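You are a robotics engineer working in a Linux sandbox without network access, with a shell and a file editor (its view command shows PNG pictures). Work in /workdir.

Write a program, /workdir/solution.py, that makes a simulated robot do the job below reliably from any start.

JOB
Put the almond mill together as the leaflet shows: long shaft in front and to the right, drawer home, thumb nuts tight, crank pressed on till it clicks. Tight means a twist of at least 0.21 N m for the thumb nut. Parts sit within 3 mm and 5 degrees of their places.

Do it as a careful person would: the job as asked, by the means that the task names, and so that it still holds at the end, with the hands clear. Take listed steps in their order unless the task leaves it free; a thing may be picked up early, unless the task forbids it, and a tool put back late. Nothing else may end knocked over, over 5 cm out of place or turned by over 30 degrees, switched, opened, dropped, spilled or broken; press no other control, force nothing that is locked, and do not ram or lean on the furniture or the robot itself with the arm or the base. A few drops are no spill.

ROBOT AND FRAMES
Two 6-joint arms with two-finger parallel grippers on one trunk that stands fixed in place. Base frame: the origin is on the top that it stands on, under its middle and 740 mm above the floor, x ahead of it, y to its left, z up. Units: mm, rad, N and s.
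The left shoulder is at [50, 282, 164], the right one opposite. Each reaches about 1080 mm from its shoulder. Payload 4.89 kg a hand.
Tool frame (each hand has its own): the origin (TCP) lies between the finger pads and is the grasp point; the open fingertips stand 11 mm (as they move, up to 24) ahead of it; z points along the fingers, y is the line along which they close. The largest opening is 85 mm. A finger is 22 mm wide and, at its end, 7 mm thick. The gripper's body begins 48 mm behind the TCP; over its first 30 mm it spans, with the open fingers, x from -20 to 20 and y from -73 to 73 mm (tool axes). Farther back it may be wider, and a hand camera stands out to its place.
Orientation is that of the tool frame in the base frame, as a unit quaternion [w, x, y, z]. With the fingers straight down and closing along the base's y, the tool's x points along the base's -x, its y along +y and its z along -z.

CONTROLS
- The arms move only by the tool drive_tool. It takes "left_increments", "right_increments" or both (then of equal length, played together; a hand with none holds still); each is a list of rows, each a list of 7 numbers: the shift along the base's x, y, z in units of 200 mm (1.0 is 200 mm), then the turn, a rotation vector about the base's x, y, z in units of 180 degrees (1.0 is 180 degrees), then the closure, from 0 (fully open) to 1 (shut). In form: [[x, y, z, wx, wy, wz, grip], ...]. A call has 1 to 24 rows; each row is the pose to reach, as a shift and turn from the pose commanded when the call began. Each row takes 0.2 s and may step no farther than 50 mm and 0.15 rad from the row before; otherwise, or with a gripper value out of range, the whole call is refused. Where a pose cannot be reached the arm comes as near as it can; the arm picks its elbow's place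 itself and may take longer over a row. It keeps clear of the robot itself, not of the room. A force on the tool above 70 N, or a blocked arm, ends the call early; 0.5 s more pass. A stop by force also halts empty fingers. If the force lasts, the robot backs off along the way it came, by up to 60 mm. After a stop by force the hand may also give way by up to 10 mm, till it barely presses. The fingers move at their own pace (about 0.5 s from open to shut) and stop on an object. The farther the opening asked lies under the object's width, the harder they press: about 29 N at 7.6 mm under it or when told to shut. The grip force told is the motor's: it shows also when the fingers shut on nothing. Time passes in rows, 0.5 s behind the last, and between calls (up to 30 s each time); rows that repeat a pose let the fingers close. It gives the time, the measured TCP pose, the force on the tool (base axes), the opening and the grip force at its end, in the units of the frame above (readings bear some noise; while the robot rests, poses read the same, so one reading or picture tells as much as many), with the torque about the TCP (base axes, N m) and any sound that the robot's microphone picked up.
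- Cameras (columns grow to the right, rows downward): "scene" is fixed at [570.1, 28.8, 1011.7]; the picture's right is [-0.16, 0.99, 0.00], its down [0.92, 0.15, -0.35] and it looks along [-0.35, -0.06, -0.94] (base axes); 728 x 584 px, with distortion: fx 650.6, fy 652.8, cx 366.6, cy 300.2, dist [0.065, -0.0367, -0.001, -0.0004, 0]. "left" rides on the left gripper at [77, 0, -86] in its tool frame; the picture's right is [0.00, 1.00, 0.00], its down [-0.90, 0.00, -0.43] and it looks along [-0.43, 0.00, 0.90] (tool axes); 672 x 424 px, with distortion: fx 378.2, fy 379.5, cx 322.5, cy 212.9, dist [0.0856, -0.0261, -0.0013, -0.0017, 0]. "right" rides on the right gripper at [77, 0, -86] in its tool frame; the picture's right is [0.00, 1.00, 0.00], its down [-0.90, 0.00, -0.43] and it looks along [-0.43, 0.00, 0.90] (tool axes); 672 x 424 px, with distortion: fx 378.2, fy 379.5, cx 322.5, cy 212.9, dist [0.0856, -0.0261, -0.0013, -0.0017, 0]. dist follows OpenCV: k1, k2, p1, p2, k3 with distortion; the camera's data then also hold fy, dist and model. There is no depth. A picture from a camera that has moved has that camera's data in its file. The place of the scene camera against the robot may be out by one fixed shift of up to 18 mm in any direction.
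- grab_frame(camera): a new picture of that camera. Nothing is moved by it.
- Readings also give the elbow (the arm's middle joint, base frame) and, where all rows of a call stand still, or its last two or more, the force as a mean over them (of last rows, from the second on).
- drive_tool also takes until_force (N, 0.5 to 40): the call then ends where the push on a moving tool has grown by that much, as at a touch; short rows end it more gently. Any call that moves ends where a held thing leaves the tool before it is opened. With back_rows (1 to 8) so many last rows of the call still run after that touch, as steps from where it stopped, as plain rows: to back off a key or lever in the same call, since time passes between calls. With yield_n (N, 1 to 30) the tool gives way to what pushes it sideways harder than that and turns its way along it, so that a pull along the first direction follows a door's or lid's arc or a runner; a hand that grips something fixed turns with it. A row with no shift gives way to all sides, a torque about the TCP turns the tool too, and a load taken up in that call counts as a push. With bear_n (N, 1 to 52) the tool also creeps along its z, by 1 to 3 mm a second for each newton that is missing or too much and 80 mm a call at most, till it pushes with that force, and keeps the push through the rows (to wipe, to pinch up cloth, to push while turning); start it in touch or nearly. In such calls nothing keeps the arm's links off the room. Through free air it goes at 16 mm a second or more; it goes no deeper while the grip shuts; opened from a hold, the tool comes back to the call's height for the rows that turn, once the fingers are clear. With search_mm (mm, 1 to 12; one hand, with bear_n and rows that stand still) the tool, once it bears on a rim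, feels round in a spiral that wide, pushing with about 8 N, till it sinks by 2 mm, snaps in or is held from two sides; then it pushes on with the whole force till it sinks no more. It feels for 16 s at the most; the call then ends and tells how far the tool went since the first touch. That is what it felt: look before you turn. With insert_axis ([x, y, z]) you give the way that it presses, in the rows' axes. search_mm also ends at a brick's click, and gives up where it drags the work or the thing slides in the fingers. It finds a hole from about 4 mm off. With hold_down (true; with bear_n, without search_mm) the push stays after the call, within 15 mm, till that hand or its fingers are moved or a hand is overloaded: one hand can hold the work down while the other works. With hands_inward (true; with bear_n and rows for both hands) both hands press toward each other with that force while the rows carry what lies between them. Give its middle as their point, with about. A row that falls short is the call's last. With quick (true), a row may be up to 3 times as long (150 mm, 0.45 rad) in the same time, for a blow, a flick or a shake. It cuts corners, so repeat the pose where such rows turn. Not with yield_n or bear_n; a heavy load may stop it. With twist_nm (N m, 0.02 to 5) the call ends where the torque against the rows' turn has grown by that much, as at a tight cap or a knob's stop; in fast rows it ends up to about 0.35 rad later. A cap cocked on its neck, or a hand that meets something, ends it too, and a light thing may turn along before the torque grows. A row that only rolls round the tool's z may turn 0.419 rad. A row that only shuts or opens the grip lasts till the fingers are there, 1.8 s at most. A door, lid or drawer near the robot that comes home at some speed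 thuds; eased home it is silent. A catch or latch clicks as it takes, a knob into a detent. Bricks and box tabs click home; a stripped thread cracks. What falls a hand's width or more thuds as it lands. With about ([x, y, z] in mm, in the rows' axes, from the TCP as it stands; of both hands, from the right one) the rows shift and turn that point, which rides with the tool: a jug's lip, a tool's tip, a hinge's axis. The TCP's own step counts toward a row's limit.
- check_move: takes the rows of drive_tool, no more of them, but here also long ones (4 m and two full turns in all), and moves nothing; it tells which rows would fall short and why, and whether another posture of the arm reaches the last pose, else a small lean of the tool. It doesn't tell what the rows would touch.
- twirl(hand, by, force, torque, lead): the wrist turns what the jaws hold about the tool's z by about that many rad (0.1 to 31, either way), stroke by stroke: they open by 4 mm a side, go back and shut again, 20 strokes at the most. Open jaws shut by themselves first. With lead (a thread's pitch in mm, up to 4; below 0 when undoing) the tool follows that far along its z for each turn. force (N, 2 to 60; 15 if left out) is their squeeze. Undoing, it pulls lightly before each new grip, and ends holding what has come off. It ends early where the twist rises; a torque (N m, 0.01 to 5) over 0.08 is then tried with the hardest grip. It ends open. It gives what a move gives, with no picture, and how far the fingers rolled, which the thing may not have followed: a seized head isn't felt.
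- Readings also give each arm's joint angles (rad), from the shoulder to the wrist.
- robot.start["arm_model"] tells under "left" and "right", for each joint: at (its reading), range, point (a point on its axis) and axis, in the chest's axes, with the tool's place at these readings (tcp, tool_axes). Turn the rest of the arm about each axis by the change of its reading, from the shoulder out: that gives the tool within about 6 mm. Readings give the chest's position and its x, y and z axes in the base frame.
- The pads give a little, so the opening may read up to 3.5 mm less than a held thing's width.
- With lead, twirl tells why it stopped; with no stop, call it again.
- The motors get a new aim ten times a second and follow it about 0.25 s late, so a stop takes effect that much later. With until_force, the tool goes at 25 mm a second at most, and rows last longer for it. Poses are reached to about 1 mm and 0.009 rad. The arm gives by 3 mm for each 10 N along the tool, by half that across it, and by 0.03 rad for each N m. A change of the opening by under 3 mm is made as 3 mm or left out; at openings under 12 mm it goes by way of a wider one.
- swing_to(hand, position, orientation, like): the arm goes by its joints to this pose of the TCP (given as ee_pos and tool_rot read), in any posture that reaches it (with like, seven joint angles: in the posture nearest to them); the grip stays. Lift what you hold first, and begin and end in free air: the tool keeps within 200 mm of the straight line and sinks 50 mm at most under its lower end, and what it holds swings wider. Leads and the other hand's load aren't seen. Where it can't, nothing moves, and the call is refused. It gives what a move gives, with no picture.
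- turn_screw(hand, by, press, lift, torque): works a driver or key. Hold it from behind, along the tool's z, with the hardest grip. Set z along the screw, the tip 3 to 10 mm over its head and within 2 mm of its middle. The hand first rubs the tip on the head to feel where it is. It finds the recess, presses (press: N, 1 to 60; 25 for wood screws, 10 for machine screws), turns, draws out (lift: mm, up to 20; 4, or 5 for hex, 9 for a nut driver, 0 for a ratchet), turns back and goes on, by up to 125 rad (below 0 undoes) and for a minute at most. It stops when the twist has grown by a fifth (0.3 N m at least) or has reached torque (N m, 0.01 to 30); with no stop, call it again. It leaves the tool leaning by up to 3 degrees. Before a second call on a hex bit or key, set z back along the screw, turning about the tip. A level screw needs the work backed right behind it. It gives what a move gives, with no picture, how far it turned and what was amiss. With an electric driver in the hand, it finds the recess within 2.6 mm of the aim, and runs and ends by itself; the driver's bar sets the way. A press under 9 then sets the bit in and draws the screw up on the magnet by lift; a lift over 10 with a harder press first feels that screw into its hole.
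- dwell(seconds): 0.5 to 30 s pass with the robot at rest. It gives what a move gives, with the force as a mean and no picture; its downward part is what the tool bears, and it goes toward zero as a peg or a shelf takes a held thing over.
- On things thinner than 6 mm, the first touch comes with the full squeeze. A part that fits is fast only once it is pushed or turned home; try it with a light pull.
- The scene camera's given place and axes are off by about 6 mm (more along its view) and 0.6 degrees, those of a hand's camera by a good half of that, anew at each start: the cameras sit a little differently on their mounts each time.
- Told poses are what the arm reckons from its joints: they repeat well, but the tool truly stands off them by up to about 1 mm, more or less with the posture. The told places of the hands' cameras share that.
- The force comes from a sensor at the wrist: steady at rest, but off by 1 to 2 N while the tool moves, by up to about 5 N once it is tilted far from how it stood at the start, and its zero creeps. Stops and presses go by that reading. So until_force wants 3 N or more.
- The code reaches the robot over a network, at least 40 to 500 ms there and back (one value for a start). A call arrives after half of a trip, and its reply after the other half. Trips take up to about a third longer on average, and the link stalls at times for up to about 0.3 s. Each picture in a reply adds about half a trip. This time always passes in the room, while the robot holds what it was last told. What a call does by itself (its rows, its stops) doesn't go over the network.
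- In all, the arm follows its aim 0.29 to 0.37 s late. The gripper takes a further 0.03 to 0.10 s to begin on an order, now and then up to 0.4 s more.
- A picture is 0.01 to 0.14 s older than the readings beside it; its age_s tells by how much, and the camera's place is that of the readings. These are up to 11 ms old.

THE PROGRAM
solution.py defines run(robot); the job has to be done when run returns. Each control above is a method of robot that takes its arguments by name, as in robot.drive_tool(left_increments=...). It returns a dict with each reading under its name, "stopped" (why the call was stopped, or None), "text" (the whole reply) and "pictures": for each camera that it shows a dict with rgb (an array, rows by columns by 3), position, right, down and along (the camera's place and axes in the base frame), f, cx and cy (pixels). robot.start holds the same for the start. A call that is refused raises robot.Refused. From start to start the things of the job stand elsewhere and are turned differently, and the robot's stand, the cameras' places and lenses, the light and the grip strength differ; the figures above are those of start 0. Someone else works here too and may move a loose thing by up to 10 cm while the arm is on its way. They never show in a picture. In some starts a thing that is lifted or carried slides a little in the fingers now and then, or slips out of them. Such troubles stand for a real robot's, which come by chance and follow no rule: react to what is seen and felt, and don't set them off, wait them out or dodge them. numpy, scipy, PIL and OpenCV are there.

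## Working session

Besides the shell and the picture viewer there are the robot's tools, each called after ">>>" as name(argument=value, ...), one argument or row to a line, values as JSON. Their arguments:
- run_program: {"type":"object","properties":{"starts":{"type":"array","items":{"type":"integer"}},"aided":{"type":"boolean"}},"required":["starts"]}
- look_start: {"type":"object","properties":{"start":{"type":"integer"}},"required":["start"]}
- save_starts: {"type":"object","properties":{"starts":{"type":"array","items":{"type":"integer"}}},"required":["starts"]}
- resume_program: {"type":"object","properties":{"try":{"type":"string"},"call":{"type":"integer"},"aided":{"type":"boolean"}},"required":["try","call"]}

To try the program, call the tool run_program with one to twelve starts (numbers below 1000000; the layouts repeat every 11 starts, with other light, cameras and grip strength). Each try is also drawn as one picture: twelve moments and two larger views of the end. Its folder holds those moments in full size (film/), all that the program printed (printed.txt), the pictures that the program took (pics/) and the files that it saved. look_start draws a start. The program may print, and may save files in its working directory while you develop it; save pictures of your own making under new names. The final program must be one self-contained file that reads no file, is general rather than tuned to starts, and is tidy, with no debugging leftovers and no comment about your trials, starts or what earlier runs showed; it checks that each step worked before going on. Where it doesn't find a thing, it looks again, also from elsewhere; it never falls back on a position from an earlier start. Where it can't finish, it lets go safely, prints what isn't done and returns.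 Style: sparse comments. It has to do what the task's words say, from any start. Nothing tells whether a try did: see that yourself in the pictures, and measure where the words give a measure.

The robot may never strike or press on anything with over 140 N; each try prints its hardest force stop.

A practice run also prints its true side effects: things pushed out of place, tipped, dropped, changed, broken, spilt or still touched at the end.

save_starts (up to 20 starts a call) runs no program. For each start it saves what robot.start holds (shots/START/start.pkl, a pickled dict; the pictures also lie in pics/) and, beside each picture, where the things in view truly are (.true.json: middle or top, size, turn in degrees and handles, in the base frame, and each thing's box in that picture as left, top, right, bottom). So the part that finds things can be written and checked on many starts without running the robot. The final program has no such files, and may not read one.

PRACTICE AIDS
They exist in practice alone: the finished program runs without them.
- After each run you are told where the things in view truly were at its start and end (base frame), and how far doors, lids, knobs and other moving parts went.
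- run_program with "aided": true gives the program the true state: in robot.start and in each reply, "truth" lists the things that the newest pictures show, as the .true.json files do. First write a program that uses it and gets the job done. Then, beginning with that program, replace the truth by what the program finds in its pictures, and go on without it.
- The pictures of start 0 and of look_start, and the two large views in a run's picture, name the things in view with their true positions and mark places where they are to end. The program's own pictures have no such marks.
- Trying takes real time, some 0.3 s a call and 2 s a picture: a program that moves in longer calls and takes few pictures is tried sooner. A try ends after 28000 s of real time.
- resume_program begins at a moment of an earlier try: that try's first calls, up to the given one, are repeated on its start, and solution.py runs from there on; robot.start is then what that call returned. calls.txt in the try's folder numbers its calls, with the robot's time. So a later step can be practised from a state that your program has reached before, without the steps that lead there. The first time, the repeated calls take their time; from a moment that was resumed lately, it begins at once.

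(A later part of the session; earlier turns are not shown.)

View /tmp/a.png

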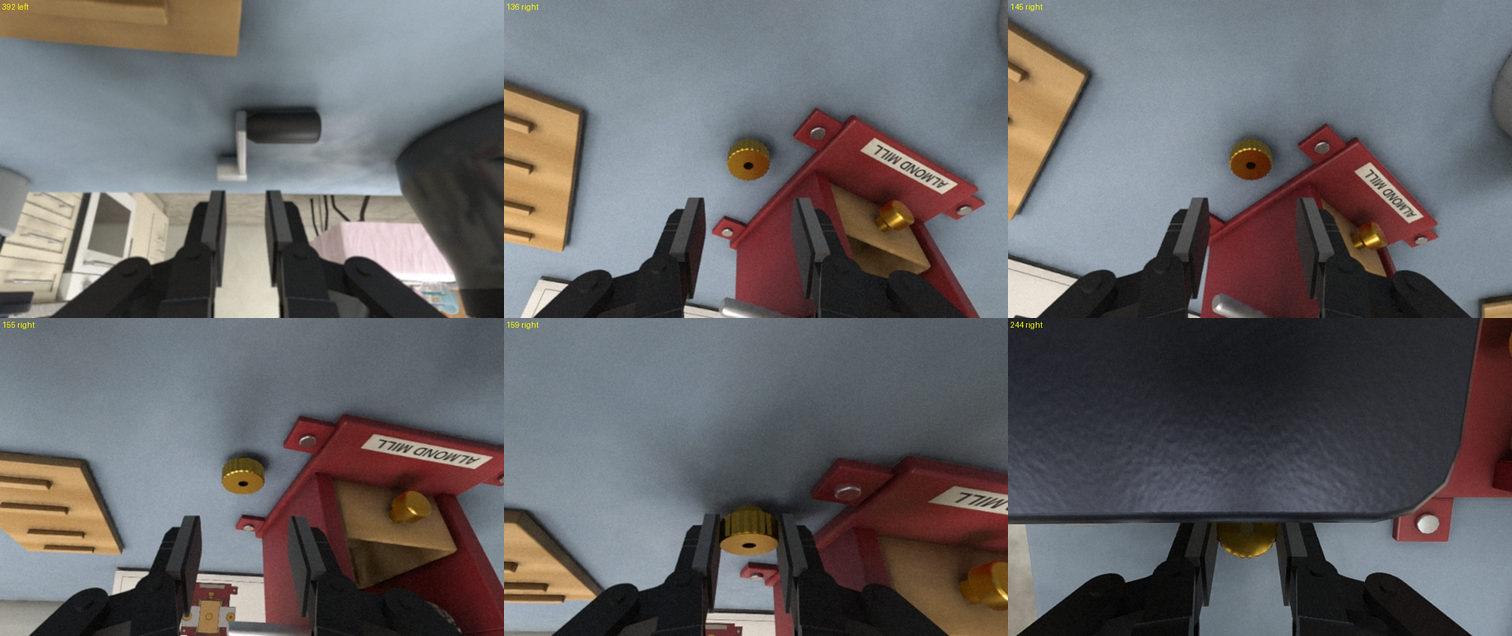

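```bash
cd /workdir; wc -l src/*.py; cat src/a_geometry.py src/b_parts.py
```

```text
  230 src/a_geometry.py
  101 src/b_parts.py
  137 src/c_arm.py
  283 src/d_vision.py
  209 src/e_motion.py
  219 src/f_plan.py
  135 src/g_look.py
  326 src/h_job.py
 1640 total
"""Puts the almond mill together: drawer, rollers, hopper, thumb nuts, crank, lid.

Parts are found by fitting their shapes to the pictures. Poses are 4x4 matrices in mm.
A part's own axes are those of the mill it ends up in: x to the right, y to the back, z up.
"""
from itertools import chain, combinations, product

import cv2
import numpy as np
from scipy.ndimage import maximum_filter
from scipy.spatial import ConvexHull, cKDTree
from scipy.spatial.transform import Rotation

X, Y, Z = np.eye(3)
PI = np.pi
norm = np.linalg.norm


def log(*words):
    print(*words)


class Failed(Exception):
    """A step could not be done."""


# ---------------------------------------------------------------- geometry

def unit(v):
    return v / np.maximum(norm(v, axis=-1, keepdims=True), 1e-12)


def shift(p):
    T = np.eye(4)
    T[:3, 3] = p
    return T


def turn(rotvec):
    T = np.eye(4)
    T[:3, :3] = cv2.Rodrigues(np.array(rotvec, float))[0]
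    return T


def frame(p, x, y, z):
    T = shift(p)
    T[:3, :3] = Rotation.from_matrix(np.c_[x, y, z]).as_matrix()
    return T


def nudge(v):
    return shift(v[:3]) @ turn(v[3:6])


def inv(T):
    out = np.eye(4)
    out[:3, :3] = T[:3, :3].T
    out[:3, 3] = -T[:3, :3].T @ T[:3, 3]
    return out


def apply(T, points):
    return points @ T[:3, :3].T + T[:3, 3]


def rotvec(T):
    return Rotation.from_matrix(T[:3, :3]).as_rotvec()


def gap(A, B):
    """Distance and angle between two poses."""
    return norm(A[:3, 3] - B[:3, 3]), norm(rotvec(inv(A) @ B))


def blend(A, B, share):
    return shift(share * (B[:3, 3] - A[:3, 3])) @ A @ turn(share * rotvec(inv(A) @ B))


def aim(eye, target, up):
    """A camera's pose."""
    along = unit(np.subtract(target, eye))
    right = unit(np.cross(along, up))
    return frame(eye, right, np.cross(along, right), along)


def across(t):
    a = unit(np.cross(t, np.eye(3)[np.argmin(np.abs(t), axis=-1)]))
    return a, np.cross(t, a)


def ring(axis, count):
    u, v = across(np.array(axis, float))
    a = np.arange(count)[:, None] * 2 * PI / count
    return np.cos(a) * u + np.sin(a) * v, np.cos(a) * v - np.sin(a) * u


class Hull:
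    """A convex solid."""

    def __init__(self, stuff, corners):
        self.stuff, self.corners = stuff, np.array(corners, float)
        planes = ConvexHull(self.corners).equations
        self.planes = planes[np.unique(planes.round(5) + 0.0, axis=0, return_index=True)[1]]

    def distance(self, points):
        beyond = points @ self.planes[:, :3].T + self.planes[:, 3]
        outside = np.maximum(self.corners.min(0) - points, points - self.corners.max(0))
        deepest = beyond.max(-1)
        return np.where(deepest > 0, np.maximum(deepest, norm(np.maximum(outside, 0), axis=-1)), deepest)

    def edges(self, step):
        on = np.abs(self.corners @ self.planes[:, :3].T + self.planes[:, 3]) < 1e-4
        for i, j in combinations(range(len(self.corners)), 2):
            d = self.corners[j] - self.corners[i]
            n = int(norm(d) / step + 0.4)
            if n and (on[i] & on[j]).sum() > 1:
                yield self.corners[i] + np.outer((np.arange(n) + 0.5) / n, d), np.tile(unit(d), (n, 1))


class Rod:
    """A cylinder from a to b; rims names the ends whose edges are sharp."""

    def __init__(self, stuff, a, b, radius, rims=(0, 1)):
        self.stuff, self.radius, self.rims = stuff, radius, rims
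        self.a, self.b = np.array(a, float), np.array(b, float)
        self.axis, self.length = unit(self.b - self.a), norm(self.b - self.a)
        out = ring(self.axis, 24)[0]
        ends = [[*self.axis, -self.axis @ self.b], [*-self.axis, self.axis @ self.a]]
        self.planes = np.r_[np.c_[out, -out @ self.a - 0.992 * radius], ends]
        self.corners = np.r_[self.a + radius * out[::2], self.b + radius * out[::2]]

    def distance(self, points):
        h = (points - self.a) @ self.axis
        side = norm(points - self.a - h[..., None] * self.axis, axis=-1) - self.radius
        end = np.maximum(-h, h - self.length)
        return np.where((side > 0) & (end > 0), np.hypot(side, end), np.maximum(side, end))

    def edges(self, step):
        out, along = ring(self.axis, max(12, int(2 * PI * self.radius / step)))
        for k in self.rims:
            yield (self.a, self.b)[k] + self.radius * out, along

    def flanks(self, eye, step):
        w = eye - self.a
        w = w - (w @ self.axis) * self.axis
        c, w = min(self.radius / max(norm(w), 1e-6), 1), unit(w)
        n = max(2, int(1.5 * self.length / step))
        spine = self.a + np.outer((np.arange(n) + 1) / (n + 1), self.b - self.a)
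        for k in (-1, 1):
            out = c * w + k * np.sqrt(1 - c * c) * np.cross(self.axis, w)
            yield spine + self.radius * out, np.tile(self.axis, (n, 1))


def box(stuff, xs, ys, zs):
    return Hull(stuff, list(product(xs, ys, zs)))


def slab(stuff, xs, profile):
    return Hull(stuff, [(x, y, z) for x in xs for y, z in profile])


def joined(pairs):
    return [np.concatenate(column) for column in zip(*pairs)]


class Shape:
    """A union of solids, with the edges that show in a picture."""

    def __init__(self, solids, holes=(), step=4.0):
        self.solids, self.holes, self.step = solids, holes, step
        self.corners = np.concatenate([s.corners for s in solids])
        self.low, self.high = self.corners.min(0), self.corners.max(0)
        self.middle, self.radius = (self.low + self.high) / 2, norm(self.high - self.low) / 2
        self.centres = np.array([s.corners.mean(0) for s in solids])
        self.radii = np.array([norm(s.corners - c, axis=1).max() for s, c in zip(solids, self.centres)])
        self.sharp = None

    def distance(self, points):
        return np.min([s.distance(points) for s in self.solids], axis=0)

    def skin(self, step):
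        """Points spread over the corners and edges."""
        return np.concatenate([self.corners] + [p for s in self.solids for p, _ in s.edges(step)])

    def outline(self, eye):
        if self.sharp is None:
            points, along = joined(e for s in self.solids for e in s.edges(self.step))
            u, v = across(along)
            a = (np.arange(24)[:, None, None] + 0.37) * PI / 12
            solid = (self.distance(points + 0.4 * (np.cos(a) * u + np.sin(a) * v)) < 0).sum(0)
            keep = (np.abs(solid - 12) > 1) & (solid < 22)
            self.sharp = [(points[keep], along[keep])]
            for centre, axis, radius in self.holes:
                out, along = ring(axis, 14)
                self.sharp.append((centre + radius * out, along))
        flanks = [f for s in self.solids if isinstance(s, Rod) for f in s.flanks(eye, self.step)]
        return joined(self.sharp + flanks)

    def hides(self, eye, points, slack=0.25):
        """Which of the points a solid hides from the eye; a positive slack shrinks the solids."""
        hidden = np.zeros(len(points), bool)
        if not len(points):
            return hidden
        sight = unit(points.mean(0) - eye)
        cone = np.arccos(np.clip((unit(points - eye) @ sight).min(), -1, 1))
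        away = self.centres - eye
        size = np.arcsin(np.minimum((self.radii + 3) / norm(away, axis=1), 1))
        for k in np.flatnonzero((np.arccos(np.clip(unit(away) @ sight, -1, 1)) < cone + size) | (size > 1.5)):
            planes = self.solids[k].planes
            ahead = (points - eye) @ planes[:, :3].T
            t = -(planes[:, :3] @ eye + planes[:, 3] + slack) / np.where(ahead == 0, 1e-9, ahead)
            hidden |= np.maximum(np.where(ahead < 0, t, 0).max(1), 0) < np.minimum(np.where(ahead >= 0, t, 1).min(1), 1)
        return hidden

    def plan(self, count):
        """Points seen from above: on each kind of stuff, and (x, y) just around the shape."""
        xy = np.random.default_rng(0).uniform(self.low[:2] - 12, self.high[:2] + 12, (4000, 2))
        tops = []
        for s in self.solids:
            room = -(xy @ s.planes[:, :2].T + s.planes[:, 3]) / np.where(np.abs(s.planes[:, 2]) < 1e-6, 1e-6, s.planes[:, 2])
            rising = s.planes[:, 2] > -1e-6
            top = room[:, rising].min(1)
            tops.append(np.where(top > room[:, ~rising].max(1), top, -np.inf))
        top, stuff = np.max(tops, 0), np.array([s.stuff for s in self.solids])[np.argmax(tops, 0)]
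        on = np.isfinite(top)
        away = cKDTree(xy[on]).query(xy)[0]
        faces = {s.stuff: np.c_[xy, top - 2][on & (stuff == s.stuff)][:count] for s in self.solids}
        return faces, xy[(away > 7) & (away < 14)][:count]


# ---------------------------------------------------------------- the things

FLOOR, WALL_TOP, SLOT_Y, SHAFT_Z, STUD_X, STUD_TOP = 8.0, 124.7, 23.0, 98.1, 68.0, 146.0
PLATE, HOPPER_HEIGHT, NUT_HEIGHT, SHAFT_END = 3.0, 56.0, 16.6, 103.6


def mill_shape():
    solids = [box('red', (-60, 60), (-96.8, 59.8), (0, FLOOR)), box('red', (-43.1, 43.1), (52.2, 56), (FLOOR, 68.8))]
    for s in (-1, 1):
        wall = (s * 43.1, s * 54.9)
        middle = [(k * y, z) for k in (-1, 1) for y, z in ((17.9, 94.1), (17.9, 123.2), (16.4, WALL_TOP))]
        solids += [box('red', wall, (-55.7, 55.7), (FLOOR, 94.1)), slab('red', wall, middle),
                   box('red', (s * 54.9, s * 80.9), (-11.9, 11.9), (114, WALL_TOP)),
                   Rod('steel', (s * STUD_X, 0, WALL_TOP), (s * STUD_X, 0, STUD_TOP), 3.05, (0,))]
        for k, tab in ((-1, -80.2), (1, 42.6)):
            horn = ((28, 94.1), (55.7, 94.1), (40.1, WALL_TOP), (29.5, WALL_TOP), (28, 123.2))
            solids += [slab('red', wall, [(k * y, z) for y, z in horn]),
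                       box('red', (s * 60, s * 82.1), (tab - 11.8, tab + 11.8), (0, 3.7)),
                       Rod('steel', (s * 72.1, tab, 3.7), (s * 72.1, tab, 7.1), 4.9, (1,))]
    return Shape(solids, step=5)


def drawer_shape():
    solids = [box('wood', (-37.2, 37.2), (-48.4, 48.4), (0, 4.5)),
              Rod('brass', (0, -52, 24), (0, -60, 24), 4.3, ()), Rod('brass', (0, -60, 24), (0, -72, 24), 8.3, ())]
    for s in (-1, 1):
        solids += [box('wood', (-40.8, 40.8), (s * 48.4, s * 51.8), (0, 41.4)),
                   box('wood', (s * 37.2, s * 40.8), (-48.4, 48.4), (0, 41.4))]
    return Shape(solids)


def roller_shape(end):
    return Shape([Rod('stone', -24.9 * X, 24.9 * X, 22),
                  Rod('steel', -41.7 * X, -24.9 * X, 7, (0,)), Rod('steel', 24.9 * X, 41.7 * X, 7, (1,)),
                  Rod('steel', -57.8 * X, -41.7 * X, 3.8, (0,)), Rod('steel', 41.7 * X, end * X, 3.8, (1,))], step=3)


def hopper_shape():
    funnel = [(i * x, j * y, z) for i in (-1, 1) for j in (-1, 1) for x, y, z in ((16.5, 16.5, PLATE), (28.1, 45.1, 41.8))]
    solids = [box('steel', (-81.1, 81.1), (-30.1, 30.1), (0, PLATE)), Hull('steel', funnel)]
    for s in (-1, 1):
        solids += [box('steel', (s * 25, s * 28.1), (-45.1, 45.1), (41.8, 55.8)),
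                   box('steel', (-25, 25), (s * 42, s * 45.1), (41.8, 55.8))]
    return Shape(solids, [((s * STUD_X, 0, PLATE), Z, 3.8) for s in (-1, 1)])


def nut_shape():
    return Shape([Rod('brass', 6.3 * Z, NUT_HEIGHT * Z, 13.8), Rod('brass', 0 * Z, 6.3 * Z, 6.8, (0,))],
                 [(NUT_HEIGHT * Z, Z, 2.9)], step=3)


def crank_shape():
    """Origin at the socket's mouth, the arm along y."""
    return Shape([Rod('steel', 0 * X, 21.2 * X, 9), box('steel', (15.6, 20.6), (0, 66.6), (-6.5, 6.5)),
                  Rod('black', (26, 60.3, 0), (59, 60.3, 0), 8.3, (1,))], [(0 * X, X, 4.6)], step=3)


def lid_shape():
    return Shape([box('wood', (-30.2, 30.2), (-47.2, 47.2), (6, 11.6)), box('wood', (-24, 24), (-41, 41), (0, 6)),
                  Rod('brass', 11.6 * Z, 18 * Z, 5.2, ()), Rod('brass', 18 * Z, 34 * Z, 9.2, ())])


class Kind:
    """A sort of thing: its shape, how high its origin rests, and the turn after which it looks the same."""

    def __init__(self, shape, height=0.0, period=2 * PI):
        self.shape, self.height, self.period = shape, height, period
        self.faces, self.around = shape.plan(48)
        self.points = shape.skin(15)


def leaflet_kind():
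    """Only its foot stands out: higher up the wall behind has the same colour."""
    kind = Kind(Shape([slab('paper', (-210, 210), ((-96, 0), (96, 0), (52, 265)))], step=12))
    row = np.linspace(-198, 198, 17)
    inside = [(x, -88) for x in row] + list(product((-198, 198), range(-88, -50, 8)))
    kind.faces = {'paper': np.array([(x, y, 1.8 * (y + 96)) for x, y in inside])}
    kind.around = np.array([(x, -108) for x in row] + list(product((-226, 226), range(-96, -58, 8))), float)
    return kind


KINDS = {
    'mill': Kind(mill_shape()),
    'drawer': Kind(drawer_shape()),
    'long roller': Kind(roller_shape(SHAFT_END), 30.0),
    'short roller': Kind(roller_shape(57.8), 30.0, PI),
    'roller rest': Kind(Shape([box('wood', (-45, 45), (-80, 80), (0, 7.5))], step=5), period=PI),
    'hopper': Kind(hopper_shape(), period=PI),
    'lid': Kind(lid_shape(), period=PI),
    'crank': Kind(crank_shape(), 9.0),
    'first nut': Kind(nut_shape(), period=0),
    'second nut': Kind(nut_shape(), period=0),
    'leaflet': leaflet_kind(),
}
POST = [(Shape([Rod('robot', 0 * Z, 52 * Z, 51), Rod('robot', 52 * Z, 86 * Z, 45),
                box('robot', (-120, 71), (-29, 29), (86, 104))]), np.eye(4)),
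        (Shape([Rod('robot', (-2, 0, 100), (-155, 0, 780), 18)]), np.eye(4)),
        (Shape([box('robot', (-190, -60), (-50, 50), (780, 920))]), np.eye(4))]
LONG_END = Shape([Rod('steel', 64 * X, SHAFT_END * X, 3.8, (1,))], step=3)
```

```bash
cd /workdir; cat src/c_arm.py src/d_vision.py
```

```text
# ---------------------------------------------------------------- the arms

INWARD = {'left': -1, 'right': 1}
JOINT_LOW = np.array([-2.96, -1.65, 0.04, -1.15, -2.96, -3.05])
JOINT_HIGH = np.array([2.96, 1.95, 2.86, 4.76, 2.96, 3.05])
UPPER_ARM, FOREARM, SIDE_STEP, WRIST, HAND = 425.0, 392.0, 134.0, 100.0, 242.0
OPEN = 85.0
DOWN = turn(PI * Y)
CAMERA = frame((77, 0, -86), Y, (-0.903, 0, -0.43), (-0.43, 0, 0.903))


def shoulder(hand):
    return np.array([60.0, -420.0 * INWARD[hand], 164.0])


def links(hand, joints):
    """For rows of six joint angles: the arm's links as (from, to, radius), and the tool poses."""
    s, q = INWARD[hand], np.atleast_2d(joints)[:, :, None]
    ahead = np.cos(q[:, 0]) * X + s * np.sin(q[:, 0]) * Y
    side = s * np.cross(Z, ahead)
    base = shoulder(hand) + 0 * ahead
    elbow = base + UPPER_ARM * (np.sin(q[:, 1]) * ahead + np.cos(q[:, 1]) * Z)
    fore = q[:, 1] + q[:, 2]
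    wrist1 = elbow + FOREARM * (np.sin(fore) * ahead + np.cos(fore) * Z) + 7 * side
    wrist2 = wrist1 + (SIDE_STEP - 7) * side
    pitch = fore - q[:, 3]
    neck = np.cos(pitch) * ahead - np.sin(pitch) * Z
    wrist3 = wrist2 + WRIST * neck
    z = np.cos(q[:, 4]) * side - np.sin(q[:, 4]) * (np.sin(pitch) * ahead + np.cos(pitch) * Z)
    x = -np.cos(q[:, 5]) * neck - s * np.sin(q[:, 5]) * np.cross(z, neck)
    tools = np.tile(np.eye(4), (len(q), 1, 1))
    tools[:, :3] = np.stack([x, np.cross(z, x), z, wrist3 + HAND * z], -1)
    return [(base - 164 * Z, base - 140 * Z, 76), (base - 140 * Z, base + 20 * Z, 64), (base, base + 152 * side, 62),
            (base + 138 * side, elbow + 138 * side, 46), (elbow, elbow + 152 * side, 62), (elbow + 7 * side, wrist1, 42),
            (wrist1 - 20 * side, wrist2, 43), (wrist2 - 20 * neck, wrist3, 43), (wrist3 - 20 * z, wrist3 + 135 * z, 42)], tools


def tool_at(hand, joints):
    return links(hand, joints)[1][0]


def arm_shape(hand, joints):
    rods = []
    for k, (a, b, radius) in enumerate(links(hand, joints)[0]):
        end = 0.8 * radius * unit(b[0] - a[0])
        rods.append(Rod('robot', a[0] - end * (k > 1), b[0] + end * (0 < k < 8), radius - 1))
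    return Shape(rods)


def reach(hand, tool):
    """The joint angles for a tool pose, elbow up and wrist unflipped; None if out of range."""
    s, z = INWARD[hand], tool[:3, 2]
    w = tool[:3, 3] - HAND * z - shoulder(hand)
    square = w[0] ** 2 + w[1] ** 2 - SIDE_STEP ** 2
    if square < 50 ** 2:
        return None
    out = np.sqrt(square)
    pan = (np.arctan2(w[1], w[0]) - np.arctan2(s * SIDE_STEP, out) + PI) % (2 * PI) - PI
    c, n = np.cos(pan), np.sin(pan)
    bend = np.arccos(np.clip(s * (c * z[1] - n * z[0]), -1, 1))
    pitch = np.arctan2(-c * z[0] - n * z[1], -z[2])
    neck = np.array([c * np.cos(pitch), n * np.cos(pitch), -np.sin(pitch)])
    u, v = out - WRIST * np.cos(pitch), w[2] + WRIST * np.sin(pitch)
    cosine = (u * u + v * v - UPPER_ARM ** 2 - FOREARM ** 2) / (2 * UPPER_ARM * FOREARM)
    if abs(cosine) > 1:
        return None
    elbow = np.arccos(cosine)
    lift = np.arctan2(u, v) - np.arctan2(FOREARM * np.sin(elbow), UPPER_ARM + FOREARM * cosine)
    roll = s * np.arctan2(tool[:3, 1] @ neck, -tool[:3, 0] @ neck)
    q = np.array([s * pan, lift, elbow, (lift + elbow - pitch - JOINT_LOW[3]) % (2 * PI) + JOINT_LOW[3], bend, roll])
    return q if within_range(q) else None


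def within_range(q):
    return np.all(q > JOINT_LOW + 0.03) and np.all(q < JOINT_HIGH - 0.03) and 0.3 < q[4] < PI - 0.3


def fingertip(width):
    """How far the fingertips stand ahead of the TCP; they advance as they close."""
    return 11.3 + 0.94 * (np.sqrt(57.15 ** 2 - (width / 2 - 5) ** 2) - 43.1)


def pads(width):
    tip = fingertip(width)
    face = ((11, tip - 37.3), (11, tip - 3.2), (8, tip))
    return [Hull('robot', [(k * x, s * (width / 2 + y), z) for k in (-1, 1) for x, z in face for y in (0, 6.4)]) for s in (-1, 1)]


OPEN_PADS = Shape(pads(OPEN + 0.8), step=2)


class Gripper:
    """The fingers, their linkage and the camera at one opening, in the tool frame."""
    made = {}

    def __init__(self, width):
        tip, half = fingertip(width), width / 2
        solids = pads(width)
        for s in (-1, 1):
            def profile(*points):
                return [(s * (half + y), tip + z) for y, z in points]
            knuckle = (s * (62 + 0.08 * width), -62 - 0.3 * width)
            solids += [slab('robot', (-7.6, 7.6), profile((6, -7), (11, -7), (12.8, -12), (12.8, -37), (1, -37))),
                       slab('robot', (-7.6, 7.6), profile((1, -37), (14, -37), (26, -47), (1, -52))),
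                       slab('robot', (-13.5, 13.5), profile((22, -45), (28, -46), (32, -52)) + [knuckle, (s * 30, -90)]),
                       slab('robot', (-19.5, 19.5), profile((2, -41), (13, -41), (15, -48)) + [(s * 19, -82), (s * 6, -82)])]
        self.fingers = Shape(solids)
        self.whole = Shape(solids + [
            Rod('robot', -142 * Z, -68 * Z, 38), box('robot', (-20, 20), (-38, 38), (-70, -52)),
            box('robot', (-62, -30), (-22, 22), (-150, -112)), Rod('robot', (35, 0, -140), (80, 0, -100), 8),
            Hull('robot', apply(CAMERA, np.array(list(product((-14, 14), (-14, 14), (-27, 2))), float)))])
        self.points = self.whole.skin(10)

    @classmethod
    def at(cls, width):
        key = int(round(min(max(width, 0), OPEN)))
        if key not in cls.made:
            cls.made[key] = cls(float(key))
        return cls.made[key]


def link_distance(link, points):
    a, b, radius = link
    d = (b - a)[:, None]
    share = np.clip(((points - a[:, None]) * d).sum(-1) / (d * d).sum(-1), 0, 1)
    return norm(points - a[:, None] - share[..., None] * d, axis=-1) - radius


def link_balls(arm):
    points, radii = [], []
    for a, b, radius in arm:
        n = int(norm(b[0] - a[0]) / radius) + 2
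        points.append(a[:, None] + np.linspace(0, 1, n)[:, None] * (b - a)[:, None])
        radii += [radius] * n
    return np.concatenate(points, 1), np.array(radii)


# ---------------------------------------------------------------- vision

CELL = 3.0
AREA = ((-60, 420), (-400, 400))


def ramp(value, low, high):
    return np.clip((value - low) / (high - low), 0, 1)


def lookup(image, pixels, how=cv2.INTER_LINEAR, border=cv2.BORDER_CONSTANT):
    pixels = pixels.astype(np.float32)
    return cv2.remap(image, pixels[..., 0], pixels[..., 1], how, borderMode=border)


class View:
    """One picture, its camera, and the parts of the robot that may block it."""

    def __init__(self, picture, blockers, mount=np.eye(4)):
        self.rgb = np.asarray(picture['rgb'])
        self.focal = np.array([picture['f'], picture.get('fy', picture['f'])])
        self.centre = np.array([picture['cx'], picture['cy']])
        self.lens = np.array(picture.get('dist', np.zeros(5)), float)
        self.told = frame(picture['position'], picture['right'], picture['down'], picture['along'])
        self.camera = self.told @ mount
        self.blockers = [(s, pose) for s, pose in blockers if s.distance(apply(inv(pose), self.told[None, :3, 3]))[0] > 10]
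        self.smooth = cv2.GaussianBlur(self.rgb.astype(np.float32), (0, 0), 0.7)
        g = np.log(self.smooth + 20)
        self.tones = np.dstack([g.mean(2), 2 * (g[..., 0] - g[..., 2]), 2 * (g[..., 0] - g[..., 1])])
        self.stuff = None

    def pixel(self, points):
        """Pixels of points given in the camera's frame."""
        xy = np.clip(points[..., :2] / np.maximum(points[..., 2:], 1), -2, 2)
        x, y = xy[..., 0], xy[..., 1]
        r = np.minimum(x * x + y * y, 2)
        k1, k2, p1, p2, k3 = self.lens
        d = 1 + r * (k1 + r * (k2 + r * k3))
        bent = [x * d + 2 * p1 * x * y + p2 * (r + 2 * x * x), y * d + p1 * (r + 2 * y * y) + 2 * p2 * x * y]
        return np.stack(bent, -1) * self.focal + self.centre

    def project(self, points):
        return self.pixel(apply(inv(self.camera), points))

    def inside(self, pixels):
        return np.all((pixels > 3) & (pixels < np.array(self.rgb.shape[1::-1]) - 4), axis=-1)

    def cover(self, things):
        """A mask of the pixels that these things cover."""
        mask = np.zeros(self.rgb.shape[:2], np.uint8)
        for shape, pose in things:
            corners = apply(inv(self.camera) @ pose, shape.corners)
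            pixels, first = self.pixel(corners).round().astype(np.int32), 0
            for solid in shape.solids:
                own = slice(first, first + len(solid.corners))
                ahead, first = pixels[own][corners[own, 2] > 15], own.stop
                if len(ahead) > 2:
                    cv2.fillConvexPoly(mask, cv2.convexHull(ahead), 1)
        return mask

    def unblocked(self, things):
        return 1 - cv2.dilate(self.cover(self.blockers + things), np.ones((3, 3), np.uint8)).astype(np.float32)

    def stuffs(self):
        """How much each pixel looks like each material, judged against the colour of the table."""
        if self.stuff is None:
            g = np.log(self.smooth + 6)
            spots = self.project(np.array(list(product(range(-20, 360, 8), range(-400, 400, 8), [0])), float))
            u, v = spots[self.inside(spots)].astype(int).T
            table = g[v, u][self.unblocked([])[v, u] > 0]
            table = table if len(table) > 20 else g.reshape(-1, 3)
            blue = table[:, 2] - table[:, 0]
            g = g - np.median(table[blue >= np.percentile(blue, 65)], axis=0)
            light, warm, yellow = g.mean(2), g[..., 0] - g[..., 2], g[..., 1] - g[..., 2]
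            grain = np.sqrt(cv2.GaussianBlur((light - cv2.GaussianBlur(light, (0, 0), 2)) ** 2, (0, 0), 2.5))
            red = ramp(warm - 2 * np.maximum(yellow, 0.12), 0.05, 0.25)
            grey = ramp(warm, 0.04, 0.12) * ramp(warm, 0.5, 0.35)
            self.stuff = {'red': red,
                          'wood': ramp(yellow, 0.24, 0.36) * ramp(yellow, 0.95, 0.7) * (1 - red),
                          'brass': ramp(yellow, 0.55, 0.8),
                          'steel': grey * ramp(light, -1.3, -0.8),
                          'stone': grey * ramp(grain, 0.03, 0.055),
                          'black': ramp(warm, 0.5, 0.35) * ramp(light, -0.45, -0.8),
                          'paper': ramp(warm, 0.1, 0.2) * ramp(yellow, 0.35, 0.25) * ramp(light, -0.7, -0.3)}
        return self.stuff

    def edges_near(self, pixels, normals, span):
        """Offset along each normal, and strength, of the likeliest edge within span pixels."""
        steps = np.arange(-span - 1, span + 1.01, 0.5)
        line = pixels[:, None] + steps[:, None] * normals[:, None]
        along = normals[:, None, ::-1] * (1, -1)
        profile = np.mean([lookup(self.tones, line + k * along, cv2.INTER_CUBIC, cv2.BORDER_REPLICATE)
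                           for k in (-1.5, 0, 1.5)], axis=0)
        slope = norm(profile[:, 2:] - profile[:, :-2], axis=2)
        before, here, after, steps = slope[:, :-2], slope[:, 1:-1], slope[:, 2:], steps[2:-2]
        peak = (here >= before) & (here > after)
        best = np.arange(len(pixels)), np.argmax(peak * np.sqrt(here) * np.exp(-(steps / span) ** 2), axis=1)
        fine = 0.25 * (before - after)[best] / np.minimum((before - 2 * here + after)[best], -1e-6)
        return (steps[best[1]] + fine) * peak[best], (here * peak)[best]

    def snap(self, pixels, normals, weight, span):
        """The shift of up to span pixels that lays an outline best on the picture's edges."""
        shifts = np.array(list(product(np.arange(-span, span + 1), repeat=2)))
        some = slice(None, None, len(pixels) // 150 + 1)
        spots, normals = pixels[some, None] + shifts, normals[some, None]
        slope = norm(lookup(self.tones, spots + normals) - lookup(self.tones, spots - normals), axis=2)
        score = weight[some] @ (slope / (slope + 0.15))
        return shifts[np.argmax(score * np.exp(-0.1 * (shifts ** 2).sum(1) / span ** 2))]

    def match(self, shape, camera, pose, others, span):
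        """Pairs the visible outline of a shape with edges: points, normals, pixels found, weights."""
        eye = apply(inv(pose), camera[:3, 3])
        points, along = shape.outline(eye)
        seen = inv(camera) @ pose
        keep = self.inside(self.pixel(apply(seen, points))) & (apply(seen, points)[:, 2] > 20)
        points, along = points[keep], along[keep]
        keep = ~shape.hides(eye, points)
        for other, where in others:
            T = inv(where) @ pose
            keep[keep] = ~other.hides(apply(T, eye), apply(T, points[keep]), slack=-1.0)
        points, along = points[keep], along[keep]
        if len(points) < 8:
            return None
        pixels = self.pixel(apply(seen, points))
        tangents = self.pixel(apply(seen, points + 0.1 * along)) - pixels
        normals = unit(tangents)[:, ::-1] * (-1, 1)
        length = norm(tangents, axis=1)
        weight = ramp(length, 0, 0.5 * length.max())
        if span > 4:
            pixels = pixels + self.snap(pixels, normals, weight, span)
        offset, strength = self.edges_near(pixels, normals, min(span, 4))
        return points, normals, pixels + offset[:, None] * normals, weight * ramp(strength, 0.015, 0.1)


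def align(sights, spread, spans=(9, 5, 3, 2), start=None):
    """Fits parameters x, each within about its spread of 0, so that shapes lie on the pictures' edges.

    A sight is (view, shape, poses, others), where poses(x) gives the poses of camera and shape.
    Returns x and, for each sight, how many outline points are in view and how many lie on an edge.
    """
    spread = np.array(spread, float)
    x = np.zeros(len(spread)) if start is None else np.array(start, float)
    for span in spans:
        found = [view.match(shape, *poses(x), others, span) for view, shape, poses, others in sights]
        if not any(found):
            return x, np.zeros((len(sights), 2))

        def misses(x):
            out = []
            for (view, _, poses, _), m in zip(sights, found):
                if m:
                    camera, pose = poses(x)
                    out.append(((view.pixel(apply(inv(camera) @ pose, m[0])) - m[2]) * m[1]).sum(1))
            return np.concatenate(out)

        weight = np.concatenate([m[3] * min(1, 80 / len(m[3])) for m in found if m])
        miss = misses(x)
        slope = np.array([(misses(x + 1e-3 * step) - miss) * 1e3 for step in np.diag(spread)]).T
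        change = np.zeros(len(x))
        for _ in range(10):
            w = weight / (1 + ((miss + slope @ change) / (0.25 * span)) ** 2)
            change = -np.linalg.solve(slope.T @ (slope * w[:, None]) + np.eye(len(x)), slope.T @ (w * miss) + x / spread)
        x = x + change * spread
    close = np.abs(miss + slope @ change) < 1.0
    counts, at = [], 0
    for m in found:
        n = len(m[3]) if m else 0
        counts.append((n, (close[at:at + n] * ramp(m[3], 0, 0.4)).sum() if m else 0))
        at += n
    return x, np.array(counts, float)


RESTING = (15, 15, 0.01, 1e-4, 1e-4, 0.3)


def fit(shape, guess, views, things, spread=RESTING, spans=(9, 5, 3, 2), axes=np.eye(4)):
    """Refines a pose, with its spread given along the axes of some frame.

    Returns the pose and the share of its visible outline that lies on edges.
    """
    about = axes.copy()
    about[:3, 3] = apply(guess, shape.middle)
    rest = inv(about) @ guess
    sights = [(v, shape, lambda x, v=v: (v.camera, about @ nudge(x) @ rest), v.blockers + things) for v in views]
    x, counts = align(sights, spread, spans)
    return about @ nudge(x) @ rest, counts[:, 1].sum() / (counts[:, 0].sum() + 8)


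def colour_search(kind, views, things, area, count):
    """The likeliest resting poses of a thing by its colours alone, with their scores."""
    cell = CELL * (3 if kind.shape.radius > 200 else 1)
    pad = int((norm(kind.shape.corners[:, :2], axis=1).max() + 20) / cell) + 1
    xs, ys = (np.arange(low - pad * cell, high + pad * cell, cell) for low, high in area)
    grid = np.stack(np.meshgrid(xs, ys, [0], indexing='ij'), -1)[:, :, 0]
    masks = [v.unblocked(things) for v in views]
    stacks = [np.dstack([m * v.stuffs()[s] for s in kind.faces] + [m]) for v, m in zip(views, masks)]
    planes = {}

    def plane(height):
        level = round((height + kind.height) / (2 * cell))
        if level not in planes:
            total = sum(lookup(s, v.project(grid + level * 2 * cell * Z)) for v, s in zip(views, stacks))
            planes[level] = np.moveaxis(total[..., :-1] / (total[..., -1:] + 0.3), -1, 0).copy()
        return planes[level]

    def mean(points, channel, yaw):
        total = 0
        for x, y, z in apply(turn(yaw * Z), points):
            i, j = pad + round(x / cell), pad + round(y / cell)
            total = total + plane(z)[channel, i:i + len(xs) - 2 * pad, j:j + len(ys) - 2 * pad]
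        return total / len(points)

    def rate(yaw):
        main, *others = (mean(points, channel, yaw) for channel, points in enumerate(kind.faces.values()))
        around = mean(np.c_[kind.around, np.full(len(kind.around), -kind.height)], 0, yaw)
        return (main - 0.6 * around) * (0.4 + 0.6 * others[0] if others else 1)

    yaws = np.arange(0, max(kind.period - 0.01, 0.01), PI / 24)
    score = np.array([rate(yaw) for yaw in yaws])
    peaks = np.argwhere((score == maximum_filter(score, 5, mode=('wrap', 'nearest', 'nearest'))) & (score > 0.1))
    peaks = sorted(map(tuple, peaks), key=lambda p: -score[p])[:count]
    return [(shift((xs[pad + i], ys[pad + j], kind.height)) @ turn(yaws[k] * Z), score[k, i, j]) for k, i, j in peaks]


def search(kind, views, things, area=AREA):
    """The best resting pose of a thing in these views, with its colour score and its edge support."""
    best = None, 0, 0
    for guess, colour in colour_search(kind, views, things, area, 5):
        if colour > 0.7 * best[1]:
            pose, support = fit(kind.shape, guess, views, things)
            if colour * support > best[1] * best[2]:
                best = pose, colour, support
    return best


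def search_mill(views):
    """The mill is too tall and hollow for a view from above: its silhouette is laid on the red pixels."""
    kind = KINDS['mill']
    gains = [(2 * v.stuffs()['red'] - 1) * v.unblocked([]) for v in views]

    def gain(pose):
        return sum(cv2.sumElems(g * v.cover([(kind.shape, pose)]))[0] for v, g in zip(views, gains))

    def climb(pose, sizes):
        best = gain(pose)
        for size in sizes:
            for step in np.diag([size, size, 0, 0, 0, size / 80])[[0, 1, 5]]:
                for move in (nudge(step), nudge(-step)):
                    while (score := gain(pose @ move)) > best:
                        pose, best = pose @ move, score
        return best, pose

    middles = [shift(apply(pose, kind.shape.middle)) for pose, _ in colour_search(kind, views, [], AREA, 1)]
    rough = [climb(m @ turn(k * PI / 6 * Z) @ shift(-kind.shape.middle), (12,)) for m in middles for k in range(12)]
    fits = [fit(kind.shape, climb(pose, (8, 4, 2))[1], views, []) for _, pose in sorted(rough, key=lambda r: -r[0])[:3]]
    return max(fits, key=lambda f: f[1], default=(None, 0))


def search_leaflet(mill, views):
    """The leaflet stands behind the mill and faces the same way."""
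    area = [(c - 200, c + 200) for c in apply(mill, 280 * Y)[:2]]
    found = colour_search(KINDS['leaflet'], views, [(KINDS['mill'].shape, mill)], area, 20)
    return next((pose for pose, score in found if score > 0.4 and gap(pose, mill)[1] < 0.5), None)


def long_shaft(roller, views, things):
    """The support for a long shaft at the right end of a roller."""
    return fit(LONG_END, roller, views, things, (1.5, 1.5, 0.7, 1e-4, 1e-4, 0.03), (4, 3, 2))[1]


def calibrate(views, tool, mill):
    """A hand camera's true mount and the mill's pose, from pictures of the mill; tool is the pose at the last one."""
    def poses(view):
        return lambda x: (view.told @ nudge(x[:6]), mill @ nudge(x[6:]))

    sights = [(view, KINDS['mill'].shape, poses(view), view.blockers) for view in views]
    spread = (2.5, 2.5, 5, 0.006, 0.006, 0.006, 10, 10, 0.1, 1e-4, 1e-4, 0.1)
    x = align(sights, spread, (20, 12, 8, 6, 4, 3, 2, 2))[0]
    mount, last = nudge(x[:6]), views[-1]
    offset = align([(last, OPEN_PADS, lambda d: (last.told @ shift(d) @ mount, tool), [])], (1, 1, 1), (8, 5, 3, 2))[0]
    return shift(offset) @ mount, mill @ nudge(x[6:])
```

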